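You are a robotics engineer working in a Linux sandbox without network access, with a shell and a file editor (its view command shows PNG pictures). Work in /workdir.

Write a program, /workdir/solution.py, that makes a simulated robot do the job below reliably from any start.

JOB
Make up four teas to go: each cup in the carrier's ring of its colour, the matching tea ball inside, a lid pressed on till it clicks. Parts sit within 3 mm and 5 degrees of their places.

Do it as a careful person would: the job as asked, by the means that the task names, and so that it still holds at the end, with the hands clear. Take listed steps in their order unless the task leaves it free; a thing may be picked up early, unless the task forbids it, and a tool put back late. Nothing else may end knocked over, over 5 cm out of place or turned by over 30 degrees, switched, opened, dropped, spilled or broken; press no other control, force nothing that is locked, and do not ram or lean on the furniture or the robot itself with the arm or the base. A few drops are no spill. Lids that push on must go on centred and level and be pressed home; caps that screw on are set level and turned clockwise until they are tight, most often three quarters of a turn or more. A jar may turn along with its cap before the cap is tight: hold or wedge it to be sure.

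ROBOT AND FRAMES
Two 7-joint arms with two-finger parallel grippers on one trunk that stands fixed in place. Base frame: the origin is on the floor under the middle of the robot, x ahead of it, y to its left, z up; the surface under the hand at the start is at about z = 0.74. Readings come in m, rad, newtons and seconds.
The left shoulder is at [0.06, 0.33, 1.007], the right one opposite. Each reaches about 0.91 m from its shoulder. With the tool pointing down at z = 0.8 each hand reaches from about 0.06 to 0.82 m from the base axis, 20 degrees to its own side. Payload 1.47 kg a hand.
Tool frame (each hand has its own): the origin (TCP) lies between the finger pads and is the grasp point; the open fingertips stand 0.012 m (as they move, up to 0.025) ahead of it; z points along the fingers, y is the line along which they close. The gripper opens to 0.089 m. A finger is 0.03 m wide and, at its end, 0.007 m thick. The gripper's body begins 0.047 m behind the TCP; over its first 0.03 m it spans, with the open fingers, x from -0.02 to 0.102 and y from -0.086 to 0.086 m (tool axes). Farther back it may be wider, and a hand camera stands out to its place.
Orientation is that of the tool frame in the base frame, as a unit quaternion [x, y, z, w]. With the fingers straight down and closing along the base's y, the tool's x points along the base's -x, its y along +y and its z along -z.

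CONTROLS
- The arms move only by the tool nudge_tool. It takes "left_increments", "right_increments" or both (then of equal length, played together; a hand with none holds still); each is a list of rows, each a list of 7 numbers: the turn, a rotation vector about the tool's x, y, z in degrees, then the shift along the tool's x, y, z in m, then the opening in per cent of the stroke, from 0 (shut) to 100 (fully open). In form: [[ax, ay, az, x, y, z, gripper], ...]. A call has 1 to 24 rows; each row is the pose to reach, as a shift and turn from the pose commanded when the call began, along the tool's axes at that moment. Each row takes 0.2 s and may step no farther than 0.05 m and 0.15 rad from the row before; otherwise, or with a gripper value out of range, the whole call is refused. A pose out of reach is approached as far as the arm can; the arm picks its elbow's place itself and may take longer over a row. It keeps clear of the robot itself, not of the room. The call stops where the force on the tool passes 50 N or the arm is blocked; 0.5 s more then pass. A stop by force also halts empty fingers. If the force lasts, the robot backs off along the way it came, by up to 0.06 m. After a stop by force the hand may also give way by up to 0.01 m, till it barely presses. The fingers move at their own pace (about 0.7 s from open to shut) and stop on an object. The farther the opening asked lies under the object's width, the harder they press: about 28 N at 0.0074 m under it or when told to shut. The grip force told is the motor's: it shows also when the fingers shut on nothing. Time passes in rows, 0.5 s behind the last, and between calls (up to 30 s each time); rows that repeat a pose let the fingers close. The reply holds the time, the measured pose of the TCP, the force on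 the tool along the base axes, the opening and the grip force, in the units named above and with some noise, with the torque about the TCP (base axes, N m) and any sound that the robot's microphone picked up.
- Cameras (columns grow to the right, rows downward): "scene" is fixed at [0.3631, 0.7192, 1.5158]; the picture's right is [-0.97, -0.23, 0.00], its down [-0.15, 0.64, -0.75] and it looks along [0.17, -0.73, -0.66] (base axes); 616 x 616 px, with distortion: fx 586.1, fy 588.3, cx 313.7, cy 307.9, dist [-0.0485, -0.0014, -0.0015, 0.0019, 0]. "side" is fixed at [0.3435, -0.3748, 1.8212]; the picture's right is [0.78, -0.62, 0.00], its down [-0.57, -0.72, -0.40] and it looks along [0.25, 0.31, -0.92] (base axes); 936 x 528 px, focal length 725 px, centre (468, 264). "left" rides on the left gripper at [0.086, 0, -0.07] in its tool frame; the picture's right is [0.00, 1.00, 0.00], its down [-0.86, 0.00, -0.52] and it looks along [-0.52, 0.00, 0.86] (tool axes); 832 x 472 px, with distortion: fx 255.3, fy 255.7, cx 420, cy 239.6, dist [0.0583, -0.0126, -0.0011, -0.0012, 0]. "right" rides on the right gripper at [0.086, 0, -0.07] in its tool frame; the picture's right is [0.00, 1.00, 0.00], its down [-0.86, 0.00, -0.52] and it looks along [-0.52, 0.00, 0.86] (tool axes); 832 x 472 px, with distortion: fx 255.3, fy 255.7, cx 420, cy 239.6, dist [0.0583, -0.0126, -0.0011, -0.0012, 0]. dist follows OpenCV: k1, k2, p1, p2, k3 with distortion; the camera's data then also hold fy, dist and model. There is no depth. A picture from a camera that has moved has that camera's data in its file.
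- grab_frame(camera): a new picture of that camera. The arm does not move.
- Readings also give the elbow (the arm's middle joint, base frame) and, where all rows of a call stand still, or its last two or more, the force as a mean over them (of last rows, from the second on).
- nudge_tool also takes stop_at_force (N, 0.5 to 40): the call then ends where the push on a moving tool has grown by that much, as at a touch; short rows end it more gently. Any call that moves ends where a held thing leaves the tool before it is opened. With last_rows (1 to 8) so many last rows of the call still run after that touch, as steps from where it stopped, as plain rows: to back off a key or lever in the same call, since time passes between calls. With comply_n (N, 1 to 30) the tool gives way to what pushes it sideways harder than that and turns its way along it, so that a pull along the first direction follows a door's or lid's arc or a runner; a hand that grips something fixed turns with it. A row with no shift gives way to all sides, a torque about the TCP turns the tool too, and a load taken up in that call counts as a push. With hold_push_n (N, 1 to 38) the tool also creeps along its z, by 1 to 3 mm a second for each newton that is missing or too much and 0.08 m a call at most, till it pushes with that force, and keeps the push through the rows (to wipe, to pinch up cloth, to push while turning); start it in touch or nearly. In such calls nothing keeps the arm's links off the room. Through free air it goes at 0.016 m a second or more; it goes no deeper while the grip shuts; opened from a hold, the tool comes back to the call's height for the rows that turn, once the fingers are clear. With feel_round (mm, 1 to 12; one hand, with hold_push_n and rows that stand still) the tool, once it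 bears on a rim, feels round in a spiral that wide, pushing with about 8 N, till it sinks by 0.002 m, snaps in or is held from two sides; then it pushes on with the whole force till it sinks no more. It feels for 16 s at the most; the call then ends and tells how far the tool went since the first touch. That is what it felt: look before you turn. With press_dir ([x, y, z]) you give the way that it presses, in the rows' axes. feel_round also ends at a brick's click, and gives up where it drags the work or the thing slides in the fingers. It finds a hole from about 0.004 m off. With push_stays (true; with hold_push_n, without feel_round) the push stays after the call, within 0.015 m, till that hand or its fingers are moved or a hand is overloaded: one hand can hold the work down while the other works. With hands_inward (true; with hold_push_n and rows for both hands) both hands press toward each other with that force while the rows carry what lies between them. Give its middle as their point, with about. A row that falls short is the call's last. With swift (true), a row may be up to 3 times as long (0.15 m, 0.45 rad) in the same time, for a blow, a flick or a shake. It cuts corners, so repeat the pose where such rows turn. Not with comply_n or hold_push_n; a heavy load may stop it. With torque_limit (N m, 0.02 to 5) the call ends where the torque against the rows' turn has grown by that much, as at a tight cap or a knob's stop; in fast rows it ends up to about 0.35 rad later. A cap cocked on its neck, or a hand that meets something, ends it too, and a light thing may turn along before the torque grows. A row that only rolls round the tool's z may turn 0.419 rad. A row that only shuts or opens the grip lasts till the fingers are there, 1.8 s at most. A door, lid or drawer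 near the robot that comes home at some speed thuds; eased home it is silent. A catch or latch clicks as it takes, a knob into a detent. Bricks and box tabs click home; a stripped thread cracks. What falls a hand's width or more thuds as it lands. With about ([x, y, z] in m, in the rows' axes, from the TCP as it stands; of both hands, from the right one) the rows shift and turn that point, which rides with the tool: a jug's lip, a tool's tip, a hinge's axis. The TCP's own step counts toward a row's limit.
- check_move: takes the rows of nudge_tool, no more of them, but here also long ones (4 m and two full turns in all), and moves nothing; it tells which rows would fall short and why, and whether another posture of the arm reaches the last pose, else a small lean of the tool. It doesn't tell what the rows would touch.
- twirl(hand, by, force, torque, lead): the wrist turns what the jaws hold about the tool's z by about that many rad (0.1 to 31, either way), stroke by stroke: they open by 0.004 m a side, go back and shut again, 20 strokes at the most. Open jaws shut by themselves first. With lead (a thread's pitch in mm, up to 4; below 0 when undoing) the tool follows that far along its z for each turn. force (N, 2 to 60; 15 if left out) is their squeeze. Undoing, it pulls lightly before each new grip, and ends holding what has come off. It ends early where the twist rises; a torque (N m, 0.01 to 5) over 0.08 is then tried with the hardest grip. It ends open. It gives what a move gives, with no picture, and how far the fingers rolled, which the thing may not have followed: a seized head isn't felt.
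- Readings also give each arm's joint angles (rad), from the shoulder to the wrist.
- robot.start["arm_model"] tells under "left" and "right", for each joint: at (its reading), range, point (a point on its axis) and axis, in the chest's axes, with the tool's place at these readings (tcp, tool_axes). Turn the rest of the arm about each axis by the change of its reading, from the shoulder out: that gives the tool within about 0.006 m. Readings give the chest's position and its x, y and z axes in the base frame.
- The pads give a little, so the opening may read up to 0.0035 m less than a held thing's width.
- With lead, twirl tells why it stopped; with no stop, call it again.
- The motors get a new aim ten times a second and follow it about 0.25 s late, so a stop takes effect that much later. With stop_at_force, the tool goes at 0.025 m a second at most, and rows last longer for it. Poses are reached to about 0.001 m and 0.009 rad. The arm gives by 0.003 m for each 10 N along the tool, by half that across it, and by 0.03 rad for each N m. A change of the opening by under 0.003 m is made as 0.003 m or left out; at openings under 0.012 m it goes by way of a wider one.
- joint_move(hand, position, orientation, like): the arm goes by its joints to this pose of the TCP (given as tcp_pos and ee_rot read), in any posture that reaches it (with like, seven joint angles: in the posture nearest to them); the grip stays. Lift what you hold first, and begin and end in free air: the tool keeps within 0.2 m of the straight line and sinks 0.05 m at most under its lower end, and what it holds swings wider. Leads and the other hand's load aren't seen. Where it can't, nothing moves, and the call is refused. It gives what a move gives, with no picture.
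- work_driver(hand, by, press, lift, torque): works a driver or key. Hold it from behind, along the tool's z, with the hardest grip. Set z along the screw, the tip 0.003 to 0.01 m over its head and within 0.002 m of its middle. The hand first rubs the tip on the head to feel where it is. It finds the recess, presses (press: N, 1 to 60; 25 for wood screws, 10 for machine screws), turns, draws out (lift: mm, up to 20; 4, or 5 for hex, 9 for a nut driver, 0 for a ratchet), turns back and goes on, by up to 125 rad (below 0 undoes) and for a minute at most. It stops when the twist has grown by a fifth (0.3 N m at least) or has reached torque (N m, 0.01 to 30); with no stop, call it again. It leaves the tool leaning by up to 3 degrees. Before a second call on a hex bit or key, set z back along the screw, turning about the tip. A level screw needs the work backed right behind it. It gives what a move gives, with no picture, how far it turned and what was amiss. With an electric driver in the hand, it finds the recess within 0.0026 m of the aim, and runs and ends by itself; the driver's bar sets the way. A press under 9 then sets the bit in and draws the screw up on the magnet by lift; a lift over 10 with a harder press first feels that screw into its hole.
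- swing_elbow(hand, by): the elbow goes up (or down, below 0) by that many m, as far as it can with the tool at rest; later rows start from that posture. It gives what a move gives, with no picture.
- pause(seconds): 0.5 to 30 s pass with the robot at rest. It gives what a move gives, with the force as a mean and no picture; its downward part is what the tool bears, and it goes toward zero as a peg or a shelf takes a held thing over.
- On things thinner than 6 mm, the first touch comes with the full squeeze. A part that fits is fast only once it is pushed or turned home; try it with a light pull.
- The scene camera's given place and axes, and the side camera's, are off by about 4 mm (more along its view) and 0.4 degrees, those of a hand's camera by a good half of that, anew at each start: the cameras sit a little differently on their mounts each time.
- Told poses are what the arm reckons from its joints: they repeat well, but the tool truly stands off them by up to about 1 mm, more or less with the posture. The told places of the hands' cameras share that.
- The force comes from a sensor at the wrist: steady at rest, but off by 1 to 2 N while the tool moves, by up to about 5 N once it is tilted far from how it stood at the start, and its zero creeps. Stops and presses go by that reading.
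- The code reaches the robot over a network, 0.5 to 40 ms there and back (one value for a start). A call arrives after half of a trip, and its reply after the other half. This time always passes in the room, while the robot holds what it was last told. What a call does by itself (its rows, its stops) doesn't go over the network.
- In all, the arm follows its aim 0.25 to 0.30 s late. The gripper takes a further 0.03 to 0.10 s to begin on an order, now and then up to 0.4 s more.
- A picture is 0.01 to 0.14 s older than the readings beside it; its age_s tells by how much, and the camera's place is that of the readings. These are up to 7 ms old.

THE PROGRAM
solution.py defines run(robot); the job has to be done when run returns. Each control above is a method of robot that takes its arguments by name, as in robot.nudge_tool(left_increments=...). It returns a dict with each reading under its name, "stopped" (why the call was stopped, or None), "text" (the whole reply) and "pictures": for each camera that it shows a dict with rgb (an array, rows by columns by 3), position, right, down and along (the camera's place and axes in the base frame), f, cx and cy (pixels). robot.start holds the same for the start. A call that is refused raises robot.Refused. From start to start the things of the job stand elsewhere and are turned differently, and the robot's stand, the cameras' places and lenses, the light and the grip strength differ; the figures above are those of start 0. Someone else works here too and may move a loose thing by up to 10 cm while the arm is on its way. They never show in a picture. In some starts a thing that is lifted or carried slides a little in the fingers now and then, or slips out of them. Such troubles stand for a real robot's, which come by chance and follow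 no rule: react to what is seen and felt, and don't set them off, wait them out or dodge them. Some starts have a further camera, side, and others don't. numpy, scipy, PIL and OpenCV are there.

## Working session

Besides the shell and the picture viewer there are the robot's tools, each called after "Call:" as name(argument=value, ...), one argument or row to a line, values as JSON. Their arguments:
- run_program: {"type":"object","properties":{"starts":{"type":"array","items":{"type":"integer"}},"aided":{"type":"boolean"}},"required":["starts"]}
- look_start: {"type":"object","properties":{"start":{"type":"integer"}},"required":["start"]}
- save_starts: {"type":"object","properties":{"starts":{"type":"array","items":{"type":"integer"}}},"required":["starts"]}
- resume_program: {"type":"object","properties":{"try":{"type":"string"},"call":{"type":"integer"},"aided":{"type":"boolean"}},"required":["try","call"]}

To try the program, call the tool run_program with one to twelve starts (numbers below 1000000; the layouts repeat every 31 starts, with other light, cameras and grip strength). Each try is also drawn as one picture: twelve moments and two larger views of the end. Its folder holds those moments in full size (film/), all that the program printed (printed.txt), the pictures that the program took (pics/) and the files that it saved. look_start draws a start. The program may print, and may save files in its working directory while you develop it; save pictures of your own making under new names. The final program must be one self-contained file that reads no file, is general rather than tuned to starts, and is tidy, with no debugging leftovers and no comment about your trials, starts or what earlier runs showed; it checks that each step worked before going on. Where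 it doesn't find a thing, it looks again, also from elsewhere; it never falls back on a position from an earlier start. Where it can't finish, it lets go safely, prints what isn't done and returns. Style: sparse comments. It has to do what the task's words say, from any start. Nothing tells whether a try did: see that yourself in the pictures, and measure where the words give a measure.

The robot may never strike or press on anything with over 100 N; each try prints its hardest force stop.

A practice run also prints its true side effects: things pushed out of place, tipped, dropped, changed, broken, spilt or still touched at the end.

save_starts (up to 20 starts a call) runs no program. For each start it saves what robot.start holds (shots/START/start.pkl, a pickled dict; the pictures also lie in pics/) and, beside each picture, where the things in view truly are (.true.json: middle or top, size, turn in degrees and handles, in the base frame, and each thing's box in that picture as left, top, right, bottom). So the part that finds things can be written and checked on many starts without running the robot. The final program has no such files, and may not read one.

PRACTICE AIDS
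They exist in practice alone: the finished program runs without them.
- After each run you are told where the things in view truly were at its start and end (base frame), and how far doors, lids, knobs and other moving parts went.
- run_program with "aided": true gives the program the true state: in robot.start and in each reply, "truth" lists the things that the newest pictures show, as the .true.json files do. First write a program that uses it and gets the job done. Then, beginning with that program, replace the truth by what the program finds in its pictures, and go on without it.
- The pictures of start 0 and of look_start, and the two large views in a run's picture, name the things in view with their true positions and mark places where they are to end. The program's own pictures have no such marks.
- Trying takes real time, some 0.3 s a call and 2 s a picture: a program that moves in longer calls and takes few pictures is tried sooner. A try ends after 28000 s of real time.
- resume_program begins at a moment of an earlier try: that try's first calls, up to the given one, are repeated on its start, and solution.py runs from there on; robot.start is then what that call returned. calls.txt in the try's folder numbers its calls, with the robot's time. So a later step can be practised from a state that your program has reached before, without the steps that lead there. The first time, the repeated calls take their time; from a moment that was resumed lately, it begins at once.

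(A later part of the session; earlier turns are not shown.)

View /workdir/tmp/a.png

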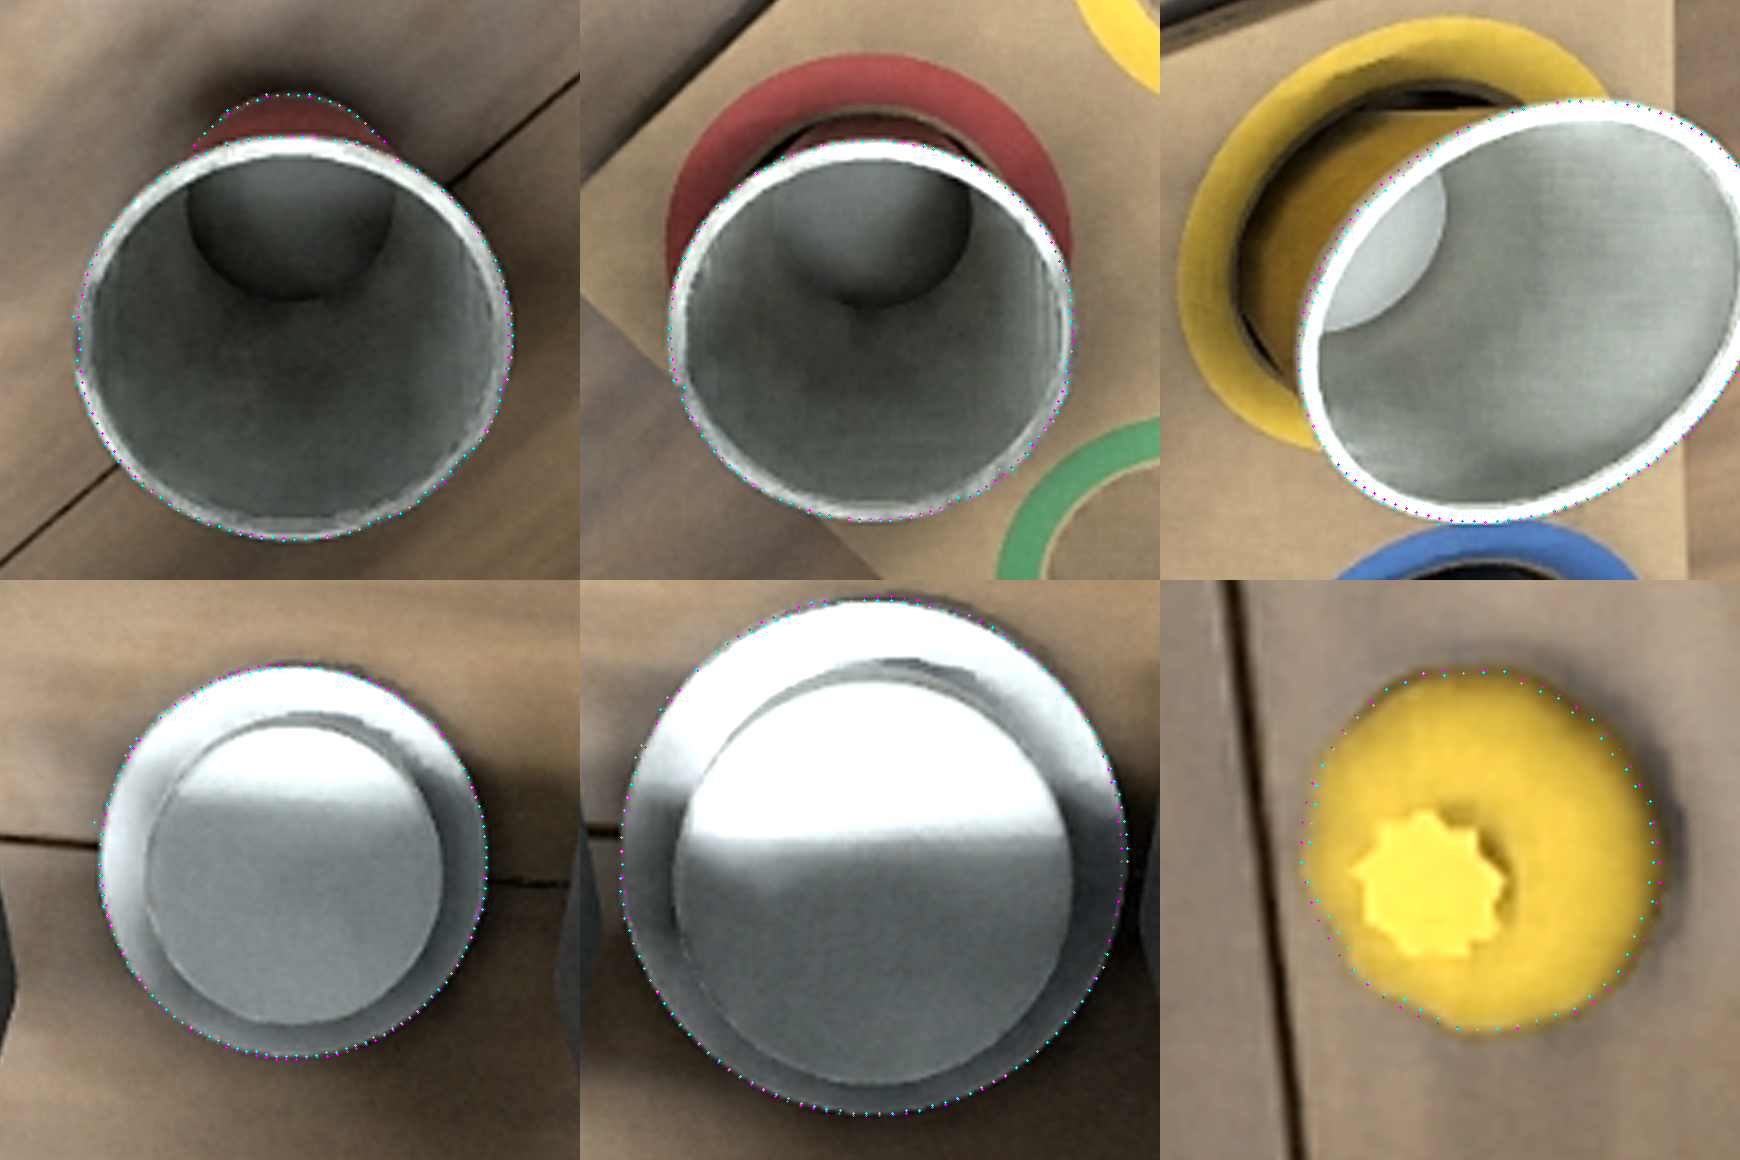

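```bash
cd /workdir; wc -l src/*.py dev/*.py; cat src/10_geometry.py
```

```text
  255 src/10_geometry.py
  155 src/20_arm.py
  214 src/30_view.py
  263 src/35_world.py
  179 src/40_plan.py
  120 dev/aided_job.py
   30 dev/base0.py
   43 dev/base1.py
   24 dev/cam0.py
   48 dev/data.py
   10 dev/sheet.py
   31 dev/survey_eval.py
 1372 total
"""Make up four teas to go: cups into the carrier, tea balls into the cups, lids pressed on."""
import itertools
from collections import namedtuple
from contextlib import contextmanager
from functools import lru_cache

import cv2
import numpy as np
from scipy.spatial.transform import Rotation

deg = np.radians
UP = np.array([0.0, 0.0, 1.0])
TABLE = 0.74

WOOD, WHITE, RED, GREEN, BLUE, YELLOW, DARK = range(7)
COLOURS = {RED: "red", GREEN: "green", BLUE: "blue", YELLOW: "yellow"}

# Each part is a stack of convex bodies of revolution: (white?, [(radius, height), ...]).
SHAPES = {
    "cup": [(False, [(0.0226, 0.002), (0.0296, 0.067)]),
            (True, [(0.0303, 0.067), (0.031, 0.0695), (0.0305, 0.072)])],
    "ball": [(False, [(0.008, 0.0), (0.011, 0.003), (0.013, 0.010), (0.0115, 0.0175), (0.005, 0.0235)]),
             (False, [(0.003, 0.024), (0.0045, 0.029)])],
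    "lid": [(True, [(0.0345, 0.0), (0.0325, 0.009)]),
            (True, [(0.0245, 0.009), (0.0238, 0.022)])],
}
HEIGHT = {"cup": 0.072, "ball": 0.029, "lid": 0.022}
RADIUS = {"cup": 0.031, "ball": 0.013, "lid": 0.0345}
CUP_FLOOR = 0.005
LID_SEAT = 0.066

CARRIER_HALF, CARRIER_TOP, CARRIER_FLOOR = 0.094, TABLE + 0.0366, TABLE + 0.004
RING_PITCH, RING_INNER, RING_OUTER = 0.096, 0.0295, 0.0384
CARD_HALF, CARD_DEPTH, CARD_HEIGHT, CARD_LEAN = 0.21, 0.193, 0.265, deg(27)

STROKE = 0.0887
WRIST_BACK, WRIST_ASIDE = 0.247, 0.076
UPPER_ARM, FOREARM, FOREARM_KINK = 0.2977, 0.3512, deg(12.75)
MAX_STRETCH, EASY_STRETCH = 0.6435, 0.62


class Trouble(Exception):
    """A step did not go as planned."""


def rotation(vector):
    return cv2.Rodrigues(np.asarray(vector, float))[0]


def turn_of(matrix):
    return Rotation.from_matrix(matrix).as_rotvec()


def unit(vector):
    return vector / np.linalg.norm(vector)


def heading(angle):
    return np.array([np.cos(angle), np.sin(angle), 0.0])


def apart(a, b):
    return float(np.hypot(a[0] - b[0], a[1] - b[1]))


def circle(centre, axis, radius, count):
    u = unit(np.cross(axis, [1.0, 0, 0] if abs(axis[0]) < 0.8 else [0, 1.0, 0]))
    angle = np.arange(count)[:, None] * (2 * np.pi / count)
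    return centre + radius * (np.cos(angle) * u + np.sin(angle) * np.cross(axis, u))


class Pose:
    """Tool pose. A positive tilt leans the fingers to the camera's side; with no roll they close along a level line."""

    def __init__(self, p, yaw, tilt=0.0, roll=0.0):
        self.p, self.angles = np.array(p, float), np.array([yaw, tilt, roll], float)
        self.yaw, self.tilt, self.roll = self.angles
        (cy, ct, cr), (sy, st, sr) = np.cos(self.angles), np.sin(self.angles)
        self.R = (np.array([[-cy, -sy, 0], [-sy, cy, 0], [0, 0, -1]])
                  @ np.array([[1, 0, 0], [0, cr, -sr], [0, sr, cr]]) @ np.array([[ct, 0, st], [0, 1, 0], [-st, 0, ct]]))

    def moved(self, shift):
        return Pose(self.p + shift, *self.angles)

    def at_height(self, z):
        return self.moved((z - self.p[2]) * UP)

    def to_world(self, points):
        return self.p + np.asarray(points) @ self.R.T

    def steps_to(self, other, stride, turn):
        shift, swing = other.p - self.p, other.angles - self.angles
        count = max(1, int(np.ceil(max(np.linalg.norm(shift) / stride, np.linalg.norm(swing) / turn))))
        return [Pose(self.p + s * shift, *(self.angles + s * swing)) for s in np.arange(1, count + 1) / count]


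Body = namedtuple("Body", "owner label points")


class Thing:
    """A cup, ball or lid: the middle of its foot and its axis. `seat` is the ring that it has gone to."""

    def __init__(self, kind, colour, foot, axis=UP, seat=None):
        self.kind, self.colour, self.seat = kind, colour, seat
        self.foot, self.axis = np.array(foot, float), np.array(axis, float)
        self.doubt, self.sightings, self.clicked = 1.0, 0, False

    def __str__(self):
        return "lid" if self.kind == "lid" else f"{COLOURS[self.colour]} {self.kind}"

    def placed(self, foot, axis=None):
        return Thing(self.kind, self.colour, foot, self.axis if axis is None else axis, self.seat)

    def shift(self, motion):
        self.foot, self.axis = motion.apply(self.foot), motion.R @ self.axis

    def at(self, height):
        return self.foot + height * self.axis

    @property
    def middle(self):
        return self.at(HEIGHT[self.kind] / 2)

    @property
    def upright(self):
        return self.axis[2] > np.cos(deg(20))

    def bodies(self, count=48):
        spokes = circle(np.zeros(3), self.axis, 1.0, count)
        return [Body(self, WHITE if white else self.colour, np.vstack([self.at(h) + r * spokes for r, h in profile]))
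                for white, profile in SHAPES[self.kind]]

    def outline(self):
        return np.vstack([body.points for body in self.bodies(12)])

    def distance(self, points):
        along = (points - self.foot) @ self.axis
        radial = np.sqrt(np.maximum(((points - self.foot) ** 2).sum(-1) - along ** 2, 0))
        height = HEIGHT[self.kind]
        taper = {"cup": (0.023, 0.031), "ball": (0.013, 0.013), "lid": (0.037, 0.026)}[self.kind]
        return corner_distance(radial - np.interp(along, (0, height), taper),
                               np.abs(along - height / 2) - height / 2)


class Motion:
    """A small rigid motion: a shift, and a turn about a pivot."""

    def __init__(self, pivot, twist):
        self.pivot, self.twist, self.R = pivot, twist, rotation(twist[3:])

    def apply(self, points):
        return self.pivot + self.twist[:3] + (points - self.pivot) @ self.R.T


def corner_distance(*gaps):
    gaps = np.array(gaps)
    return np.linalg.norm(np.maximum(gaps, 0), axis=0) + np.minimum(gaps.max(0), 0)


class Fixture:
    """Something that stands flat on the table, with a frame of its own."""

    def __init__(self, x, y, yaw):
        self.origin, self.yaw, self.R = np.array([x, y, 0.0]), yaw, rotation(UP * yaw)

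    def to_world(self, points):
        return self.origin + np.asarray(points) @ self.R.T

    def to_own(self, points):
        return (points - self.origin) @ self.R

    def shift(self, motion):
        Fixture.__init__(self, *motion.apply(self.origin)[:2], self.yaw + motion.twist[5])


class Carrier(Fixture):
    def __init__(self, x, y, yaw, corners):
        super().__init__(x, y, yaw)
        self.corners = corners

    def ring(self, colour, z=CARRIER_TOP):
        return self.to_world([*(np.array(self.corners[colour]) * RING_PITCH / 2), z])

    def rings(self):
        return [Body(self, colour, circle(self.ring(colour), UP, RING_OUTER, 48)) for colour in COLOURS]

    def bodies(self):
        side = np.linspace(-CARRIER_HALF, CARRIER_HALF, 5)
        box = self.to_world(list(itertools.product(side, side, (TABLE, CARRIER_TOP - 0.0005))))
        return [Body(self, WOOD, box)] + self.rings()

    def distance(self, points):
        x, y, z = self.to_own(points).T
        return corner_distance(np.abs(x) - CARRIER_HALF, np.abs(y) - CARRIER_HALF, z - CARRIER_TOP)


class Card(Fixture):
    """The instruction card; its frame lies in the middle of its front edge, x pointing into it."""

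    def sheet(self, across, height):
        across, height = np.broadcast_arrays(across, height)
        return self.to_world(np.stack([height * np.tan(CARD_LEAN), across, TABLE + height], -1))

    def bodies(self):
        across, height = np.meshgrid(np.linspace(-CARD_HALF, CARD_HALF, 29), np.linspace(0, CARD_HEIGHT, 19))
        base = self.to_world([(x, y, TABLE) for x in np.linspace(0, CARD_DEPTH, 9) for y in across[0, ::4]])
        return [Body(self, WHITE, self.sheet(across.ravel(), height.ravel())), Body(self, WHITE, base)]

    def distance(self, points):
        x, y, z = self.to_own(points).T
        front = (z - TABLE) * np.sin(CARD_LEAN) - x * np.cos(CARD_LEAN)
        return corner_distance(np.maximum(front, np.maximum(x - CARD_DEPTH, z - TABLE - CARD_HEIGHT)),
                               np.abs(y) - CARD_HALF)


def fingertip(width):
    """How far the fingertips stand ahead of the TCP: they swing on 55 mm links."""
    return float(np.sqrt(0.055 ** 2 - (0.0355 - (STROKE - width) / 2) ** 2) - 0.030)


def hand_slabs(width):
    """The hand as slabs between two rectangles (x from, x to, y from, y to, z) in the tool frame."""
    tip, pad = fingertip(width), width / 2
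    elbow = (np.interp(width, (0.008, 0.027, STROKE), (0.055, 0.063, 0.086)),
             np.interp(width, (0.008, 0.027, STROKE), (-0.043, -0.047, -0.07)))
    finger = [((-0.0155, 0.0155, pad, pad + 0.007, tip), (-0.0155, 0.0155, pad, pad + 0.007, tip - 0.01)),
              ((-0.0155, 0.0155, pad, pad + 0.013, tip - 0.01), (-0.0155, 0.0155, pad, pad + 0.013, tip - 0.042)),
              ((-0.015, 0.015, pad + 0.002, pad + 0.014, tip - 0.042), (-0.015, 0.015, pad * 0.6, *elbow))]
    mirrored = [tuple((x0, x1, -y1, -y0, z) for x0, x1, y0, y1, z in slab) for slab in finger]
    return finger + mirrored + [
        ((-0.021, 0.035, -0.052, 0.052, -0.048), (-0.038, 0.038, -0.052, 0.052, -0.15)),
        ((-0.057, -0.03, -0.019, 0.019, -0.077), (-0.057, -0.03, -0.019, 0.019, -0.13)),
        ((0.07, 0.11, -0.02, 0.02, -0.06), (0.08, 0.112, -0.02, 0.02, -0.1)),
        ((0.08, 0.1, -0.01, 0.01, -0.1), (0.035, 0.055, -0.01, 0.01, -0.16)),
        ((-0.046, 0.046, -0.046, 0.046, -0.15), (-0.05, 0.05, -0.05, 0.05, -0.3))]


@lru_cache(maxsize=128)
def slab_points(width):
    """Points all over each slab of the hand."""
    slabs = []
    for near, far in np.array(hand_slabs(width)):
        gap = 0.011 if near[4] > -0.04 else 0.02 if near[4] > -0.14 else 0.035
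        points = []
        for s in np.linspace(0, 1, int(np.linalg.norm(far - near) / gap) + 2):
            x0, x1, y0, y1, z = near + s * (far - near)
            xs, ys = np.linspace(x0, x1, int((x1 - x0) / gap) + 2), np.linspace(y0, y1, int((y1 - y0) / gap) + 2)
            points += [(x, y, z) for x in xs for y in ys if s == 0 or x in (x0, x1) or y in (y0, y1)]
        slabs.append(np.array(points))
    return slabs


@lru_cache(maxsize=128)
def hand_points(width):
    return np.vstack(slab_points(width))
```

```bash
cd /workdir; cat src/20_arm.py src/30_view.py
```

```text
class Arm:
    """One arm: its readings, its reach and its moves."""

    def __init__(self, robot, side):
        self.robot, self.side = robot, side
        self.sign = 1 if side == "left" else -1
        start = robot.start
        self.shoulder = (np.array(start["chest position"])
                         + np.array(start["arm_model"][side]["point"][1]) @ np.array(start["chest axes"]))
        self.opening = min(STROKE, start[f"{side}_gripper_width"])
        self.mount = np.zeros(6)
        self.held = None
        self.heard = []
        self.read(start)

    def read(self, reply):
        side = self.side
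        self.R = Rotation.from_quat(reply[f"{side}_ee_rot"]).as_matrix()
        self.p = np.array(reply[f"{side}_tcp_pos"])
        self.width, self.squeeze = reply[f"{side}_gripper_width"], reply[f"{side}_gripper_force"]
        self.force = np.array(reply[f"{side}_contact_force"])
        self.elbow = np.array(reply[f"{side}_elbow"])
        self.joints = np.array(reply[f"{side}_joint angles"])
        self.stopped = reply["stopped"]
        if reply.get("heard"):
            self.heard.append(str(reply["heard"]))
        # The yaw is counted through as the wrist has wound it, not modulo a full turn.
        wound = self.outward(self.p) + self.sign * (self.joints[6] + self.joints[4] * np.cos(self.joints[5]))
        yaw = np.arctan2(-self.R[0, 1], self.R[1, 1])
        yaw += 2 * np.pi * np.round((wound - yaw) / (2 * np.pi))
        self.pose = Pose(self.p, yaw, np.arctan2(self.R[2, 0], -self.R[2, 2]), -np.arcsin(self.R[2, 1]))

    def outward(self, point):
        """The yaw that puts the camera on the far side of the hand: the middle of the wrist's range."""
        return np.pi + np.arctan2(point[1] - self.shoulder[1], point[0] - self.shoulder[0])

    def wrist(self, pose):
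        axis = pose.R[:, 2]
        centre = pose.p - WRIST_BACK * axis
        back = self.shoulder - centre
        return centre + WRIST_ASIDE * unit(back - (back @ axis) * axis)

    def stretch(self, pose):
        return float(np.linalg.norm(self.wrist(pose) - self.shoulder))

    def strain(self, pose):
        """How near the wrist is to flipping over: it must not bend sideways while it is straight or bent back."""
        line = self.wrist(pose) - self.shoulder
        length, out = np.linalg.norm(line), unit(line * [1, 1, 0])
        spread = np.arccos(min(1.0, (FOREARM ** 2 + length ** 2 - UPPER_ARM ** 2) / (2 * FOREARM * length)))
        pitch = np.arcsin(line[2] / length) - spread - FOREARM_KINK
        bend = pose.R[:, 2] @ (np.sin(pitch) * out - np.cos(pitch) * UP)
        sideways = abs(pose.R[:, 2] @ np.cross(UP, out))
        return max(0.0, sideways - 0.12 - 1.2 * max(0.0, bend)) + 0.5 * max(0.0, -bend - 0.4)

    def within_reach(self, pose):
        """The pose, drawn toward the shoulder as far as need be."""
        for _ in range(4):
            excess = self.stretch(pose) - MAX_STRETCH
            if excess <= 0:
                break
            pose = pose.moved((excess + 0.0002) * heading(self.outward(pose.p)))
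        return pose

    def follow(self, poses, **options):
        """Runs through closely spaced poses; returns why it stopped early, or None."""
        poses = list(poses)
        while poses:
            batch, poses = poses[:24], poses[24:]
            percent = min(100.0, 100 * self.opening / STROKE)
            rows = [[*np.degrees(turn_of(self.R.T @ pose.R)).tolist(), *((pose.p - self.p) @ self.R).tolist(), percent]
                    for pose in batch]
            try:
                self.read(self.robot.nudge_tool(**{f"{self.side}_increments": rows}, **options))
            except self.robot.Refused as refusal:
                raise Trouble(f"a move was refused: {refusal}") from refusal
            if self.stopped:
                return self.stopped
            if poses and (np.linalg.norm(batch[-1].p - self.p) > 0.008
                          or np.linalg.norm(turn_of(self.R.T @ batch[-1].R)) > 0.02):
                poses = self.pose.steps_to(batch[-1], 0.03, 0.1) + poses
                if np.linalg.norm(batch[-1].p - self.p) > 0.03:
                    return "the arm fell short"
        return None

    def move(self, *waypoints, stride=0.04, rest=0, **options):
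        poses, last = [], self.pose
        for waypoint in waypoints:
            poses += last.steps_to(waypoint, stride, 0.125)
            last = waypoint
        return self.follow([self.within_reach(pose) for pose in poses[:-1]] + poses[-1:] * (1 + rest), **options)

    def off(self, pose):
        return max(np.linalg.norm(pose.p - self.p), 0.15 * np.linalg.norm(turn_of(self.R.T @ pose.R)))

    def settle(self, pose, within=0.0012):
        for _ in range(2):
            if self.off(pose) < within:
                return
            self.move(pose, stride=0.02, rest=1)
        if self.off(pose) > 0.004:
            raise Trouble(f"the {self.side} arm does not get to its pose")

    def stand(self, rows, **options):
        still = [[0.0] * 6 + [min(100.0, 100 * self.opening / STROKE)]] * rows
        self.read(self.robot.nudge_tool(**{f"{self.side}_increments": still}, **options))

    def grip(self, opening):
        self.opening = opening
        self.stand(3)

    def raise_elbow(self):
        """Brings the elbow back up once it has drifted to a side."""
        line = unit(self.wrist(self.pose) - self.shoulder)
        out = self.elbow - self.shoulder
        if abs(unit(out - (out @ line) * line) @ unit(np.cross(UP, line))) > np.sin(deg(38)):
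            try:
                self.read(self.robot.swing_elbow(hand=self.side, by=0.2))
            except self.robot.Refused:
                pass

    @property
    def twisted(self):
        return np.abs(self.joints[[0, 2, 4]]).max() > deg(105) or self.joints[5] < deg(-55)

    def reposture(self, pose):
        """Goes by the joints to a pose in free air, with the elbow up and the wrist unwound."""
        joints = np.array([self.sign * (np.pi - self.outward(pose.p)), -0.2, 0.0, 2.1, 0.0, 1.0, 0.0])
        try:
            self.read(self.robot.joint_move(hand=self.side, position=pose.p.tolist(), like=joints.tolist(),
                                            orientation=Rotation.from_matrix(pose.R).as_quat().tolist()))
        except self.robot.Refused as refusal:
            raise Trouble(f"the {self.side} arm cannot unwind: {refusal}") from refusal

    @property
    def gripping(self):
        return self.width > self.opening + 0.0012 and self.squeeze > 2

    def hand_bodies(self):
        return [Body(self, DARK, self.p + points @ self.R.T) for points in slab_points(round(self.width, 3))]

    def link_bodies(self):
        joints = [self.shoulder, self.elbow, self.wrist(self.pose)]
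        return [Body(self, DARK, np.vstack([circle(a + s * (b - a), unit(b - a), 0.07, 8) for s in np.linspace(-0.2, 1.2, 8)]))
                for a, b in zip(joints, joints[1:])]

    def carried(self, pose=None):
        """The held thing where it is with the tool at this pose."""
        p, R = (self.p, self.R) if pose is None else (pose.p, pose.R)
        return self.held.thing.placed(p + R @ self.held.foot, R @ self.held.axis)


Hold = namedtuple("Hold", "thing foot axis width")



CHROMA = {WOOD: (0, 0), WHITE: (-0.21, 0.19), RED: (0.62, 0.15), GREEN: (-0.6, -0.17),
          BLUE: (-0.55, 0.6), YELLOW: (0.03, -0.62)}
GLARE_MARGIN = 0.02
CELL = 0.003
GRID = np.stack(np.meshgrid(np.arange(0.2, 1.2, CELL), np.arange(-0.8, 0.85, CELL), [0.0], indexing="ij"), -1)[:, :, 0]
Outline = namedtuple("Outline", "body points corners normals top")
Fit = namedtuple("Fit", "motion seen match doubt")


def colour_labels(image):
    """A label for each pixel, by its hue relative to that of the table's wood."""
    smooth = cv2.GaussianBlur(image, (0, 0), 0.8)
    logs = np.log(smooth + 4)
    chroma = logs[..., [0, 2]] - logs[..., [1]]
    value = smooth.max(-1)
    samples, wood = chroma[::4, ::4][value[::4, ::4] > 45], np.array([0.19, -0.25])
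    for spread in (0.22, 0.15, 0.1):
        near = samples[np.linalg.norm(samples - wood, axis=1) < spread]
        if len(near) > 500:
            wood = np.median(near, axis=0)
    hues = (np.array([CHROMA[label] for label in range(DARK)]) + wood).astype(np.float32)
    scores = 2 * chroma @ hues.T - (hues ** 2).sum(1)
    scores[..., WHITE] -= GLARE_MARGIN
    labels = scores.argmax(-1).astype(np.uint8)
    labels[value < np.where(labels <= WHITE, 36, 16)] = DARK
    return labels


class View:
    """A picture from a hand's camera."""

    def __init__(self, picture, arm, other):
        self.image = np.asarray(picture["rgb"], np.float32)
        self.labels = colour_labels(self.image)
        self.size = np.array(self.labels.shape[::-1])
        self.arm, self.tool = arm, arm.R
        left, _, right = np.linalg.svd(np.array([picture[name] for name in ("right", "down", "along")], float))
        self.told = np.array(picture["position"], float), left @ right
        self.focal = np.array([picture["f"], picture.get("fy", picture["f"])], float)
        self.centre = np.array([picture["cx"], picture["cy"]], float)
        self.distortion = np.array(picture.get("dist", np.zeros(5)), float)
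        self.field = 1.25 * ((self.size / 2 / self.focal) ** 2).sum()
        self.mounted(arm.mount)
        self.found = set()
        self.robot = self.outlines(arm.hand_bodies()[:7] + other.hand_bodies() + other.link_bodies())

    def mounted(self, mount):
        self.slack = 0.0005 if mount.any() else 0.005
        self.origin = self.told[0] + self.tool @ mount[:3]
        self.axes = self.told[1] @ rotation(self.tool @ mount[3:]).T

    def project(self, points):
        """Pixels of points; NaN for those far outside the picture."""
        own = (points - self.origin) @ self.axes.T
        depth = np.maximum(own[..., 2], 1e-6)
        x, y = own[..., 0] / depth, own[..., 1] / depth
        r = x * x + y * y
        r = np.where(r < self.field, r, np.nan)
        k1, k2, p1, p2, k3 = self.distortion
        gain = 1 + r * (k1 + r * (k2 + r * k3))
        return np.stack([x * gain + 2 * p1 * x * y + p2 * (r + 2 * x * x),
                         y * gain + 2 * p2 * x * y + p1 * (r + 2 * y * y)], -1) * self.focal + self.centre

    def on_plane(self, pixel, z):
        flat = cv2.undistortPoints(((np.asarray(pixel, float) - self.centre) / self.focal).reshape(1, 1, 2),
                                   np.eye(3), self.distortion)
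        ray = np.append(flat, 1.0) @ self.axes
        return self.origin + ray * (z - self.origin[2]) / min(ray[2], -0.01)

    def inside(self, pixels, margin=0):
        return ((pixels >= margin) & (pixels <= self.size - 1 - margin)).all(-1)

    def labels_at(self, pixels):
        inside = self.inside(pixels)
        column, row = np.moveaxis(np.where(inside[..., None], pixels + 0.5, 0).astype(int), -1, 0)
        return np.where(inside, self.labels[row, column], DARK)

    def steepness(self, point):
        return np.arctan2(apart(point, self.origin), self.origin[2] - point[2])

    def outlines(self, bodies):
        found = []
        for body in bodies:
            pixels = self.project(body.points)
            valid = np.flatnonzero(np.isfinite(pixels[:, 0]))
            if len(valid) > 3 and self.inside(pixels[valid], -40).any():
                hull = valid[cv2.convexHull(pixels[valid].astype(np.float32), returnPoints=False)[:, 0]]
                sides = np.roll(pixels[hull], -1, 0) - pixels[hull]
                normals = sides[:, ::-1] * [1, -1] / (np.linalg.norm(sides, axis=1, keepdims=True) + 1e-9)
                found.append(Outline(body, body.points[hull], pixels[hull], normals, body.points[:, 2].max()))
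        return found

    @staticmethod
    def depth_in(outline, pixels):
        """How many pixels deep these lie within an outline."""
        return ((outline.normals * outline.corners).sum(1) - pixels @ outline.normals.T).min(-1)

    def hidden(self, points, label, blockers):
        """Which points lie behind something else, or in front of something of their own colour."""
        pixels = self.project(points)
        hidden, alike = ~self.inside(pixels, 4), np.zeros(len(points), bool)
        if not hidden.all():
            low, high = pixels[~hidden].min(0) - 4, pixels[~hidden].max(0) + 4
            for blocker in sorted(blockers, key=lambda outline: outline.top):
                if (blocker.corners.max(0) > low).all() and (blocker.corners.min(0) < high).all():
                    depth = self.depth_in(blocker, pixels)
                    hidden |= (depth > -2.5) & (blocker.top > points[:, 2] + 0.002)
                    alike = alike | (depth > -2.5) if blocker.body.label == label else alike & (depth < 2.5)
        return hidden | alike

    def contour(self, outline, blockers, window=None):
        """Evenly spaced points of an outline that are open to view, their normals, and their share of it."""
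        lengths = np.linalg.norm(np.roll(outline.corners, -1, 0) - outline.corners, axis=1)
        ends = np.cumsum(lengths)
        marks = np.linspace(0, ends[-1], int(np.clip(ends[-1] / 2.5, 16, 120)), endpoint=False)
        side = np.searchsorted(ends, marks, side="right")
        share = ((ends[side] - marks) / lengths[side])[:, None]
        points = share * outline.points[side] + (1 - share) * np.roll(outline.points, -1, 0)[side]
        open_ = ~self.hidden(points, outline.body.label, blockers)
        if window:
            open_ &= self.depth_in(window, self.project(points)) > 2.5
        return points[open_], outline.normals[side][open_], open_.mean()

    def edge_gaps(self, points, normals, label, reach):
        """How many pixels farther out the true edge of a patch of this colour lies; NaN where there is none."""
        pixels = self.project(points)
        steps = np.arange(-reach - 3, reach + 3) + 0.5
        runs = np.cumsum(self.labels_at(pixels[:, None] + steps[:, None] * normals[:, None]) == label, axis=1)
        runs = np.pad(runs, ((0, 0), (1, 0)))
        drop = 2 * runs[:, 3:-3] - runs[:, :-6] - runs[:, 6:]
        offsets = np.arange(-reach, reach + 1)
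        best = (drop - 0.9 * np.abs(offsets) / (reach + 1)).argmax(1)
        fine = offsets[best][:, None] + np.arange(-2.5, 2.6, 0.5)
        probes = (pixels[:, None] + fine[..., None] * normals[:, None]).astype(np.float32)
        colours = cv2.remap(self.image, probes[..., 0], probes[..., 1], cv2.INTER_LINEAR)
        slope = np.linalg.norm(colours[:, 2:] - colours[:, :-2], axis=-1)
        weight = np.maximum(slope - 0.6 * slope.max(1, keepdims=True), 0) + 1e-6
        gaps = (weight * fine[:, 1:-1]).sum(1) / weight.sum(1)
        return np.where(drop[np.arange(len(best)), best] >= 2, gaps, np.nan)

    def trace(self, bodies, blockers, reach, window=None):
        outlines = self.outlines(bodies)
        points, normals, gaps, seen = [np.zeros((0, 3))], [np.zeros((0, 2))], [np.zeros(0)], 0.0
        for outline in outlines:
            others = blockers + [other for other in outlines if other is not outline]
            some, outward, share = self.contour(outline, others, window)
            if len(some):
                points.append(some)
                normals.append(outward)
                gaps.append(self.edge_gaps(some, outward, outline.body.label, reach))
                seen = max(seen, share)
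        return np.vstack(points), np.vstack(normals), np.concatenate(gaps), seen

    def fit(self, bodies, pivot, freedoms, blockers, reaches=(9, 5, 2), window=None):
        """Moves bodies onto their edges in the picture. `freedoms` are twists, each as large as is likely."""
        freedoms = np.vstack([freedoms, np.r_[self.slack * unit(pivot - self.origin), 0, 0, 0]])
        amounts, prior = np.zeros(len(freedoms)), np.eye(len(freedoms))
        for reach in reaches:
            motion = Motion(pivot, amounts @ freedoms)
            moved = [body._replace(points=motion.apply(body.points)) for body in bodies]
            points, normals, gaps, seen = self.trace(moved, blockers, reach, window)
            found = np.isfinite(gaps)
            if found.sum() < 8:
                return Fit(Motion(pivot, np.zeros(6)), seen if len(gaps) >= 14 else 0.0, 0.0, 1.0)
            points, normals, wanted = points[found], normals[found], gaps[found]
            flows = freedoms[:, None, :3] + np.cross(freedoms[:, None, 3:], points - pivot)
            slopes = (((self.project(points + 0.01 * flows) - self.project(points)) * normals).sum(-1) / 0.01).T
            step, errors = 0, wanted
            for scale in np.geomspace(reach, max(0.6, reach / 4), 5):
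                weights = 0.5 / (1 + (errors / scale) ** 2)
                normal = slopes.T * weights @ slopes + prior
                step = np.linalg.solve(normal, slopes.T @ (weights * wanted) - amounts)
                errors = wanted - slopes @ step
            amounts = amounts + step
        spread = freedoms[:-1, :3].T @ np.linalg.inv(normal)[:-1, :-1] @ freedoms[:-1, :3]
        near = np.clip(0.0009 * self.focal[0] / np.linalg.norm(pivot - self.origin), 0.9, 2.0)
        return Fit(Motion(pivot, amounts[:-1] @ freedoms[:-1]), seen, (np.abs(errors) < near).sum() / len(gaps),
                   float(np.sqrt(np.linalg.eigvalsh(spread)[-1])))

    def covered(self, outlines, margin=3):
        mask = np.zeros(self.labels.shape, np.uint8)
        for outline in outlines:
            cv2.fillConvexPoly(mask, outline.corners.round().astype(np.int32), 1)
        return cv2.dilate(mask, np.ones((2 * margin + 1,) * 2, np.uint8)) > 0

    def plan_view(self, z):
        """The labels laid out on the grid at this height; dark where the robot is in the way."""
        labels = np.where(self.covered(self.robot), DARK, self.labels).astype(np.uint8)
        pixels = np.nan_to_num(self.project(GRID + z * UP), nan=-9).astype(np.float32)
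        return cv2.remap(labels, pixels[..., 0], pixels[..., 1], cv2.INTER_NEAREST, borderValue=DARK)

    def showing(self, body, blockers, window=None):
        """How often each label occurs on the part of a body that is open to view."""
        counts = np.zeros(DARK + 1, int)
        for outline in self.outlines([body]):
            middle = outline.points.mean(0)
            points = np.vstack([middle + share * (outline.points - middle) for share in (0.4, 0.6, 0.8)])
            pixels = self.project(points)
            open_ = self.inside(pixels) if window is None else self.depth_in(window, pixels) > 1
            for blocker in blockers:
                open_ &= (self.depth_in(blocker, pixels) < -1) | (blocker.top < points[:, 2])
            counts += np.bincount(self.labels_at(pixels[open_]), minlength=DARK + 1)
        return counts

    def patches(self, label, covered):
        """The middles of the patches of one colour that nothing known accounts for, with their radii."""
        mask = ((self.labels == label) & ~covered).astype(np.uint8)
        mask = cv2.morphologyEx(cv2.morphologyEx(mask, cv2.MORPH_CLOSE, np.ones((3, 3))), cv2.MORPH_OPEN, np.ones((3, 3)))
        depth = cv2.distanceTransform(np.pad(mask, 1), cv2.DIST_L2, 5)[1:-1, 1:-1]
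        peaks = (depth >= 3) & (depth >= cv2.dilate(depth, np.ones((15, 15))) - 0.7)
        return [(middle, depth[round(middle[1]), round(middle[0])])
                for middle in cv2.connectedComponentsWithStats(peaks.astype(np.uint8))[3][1:]]
```

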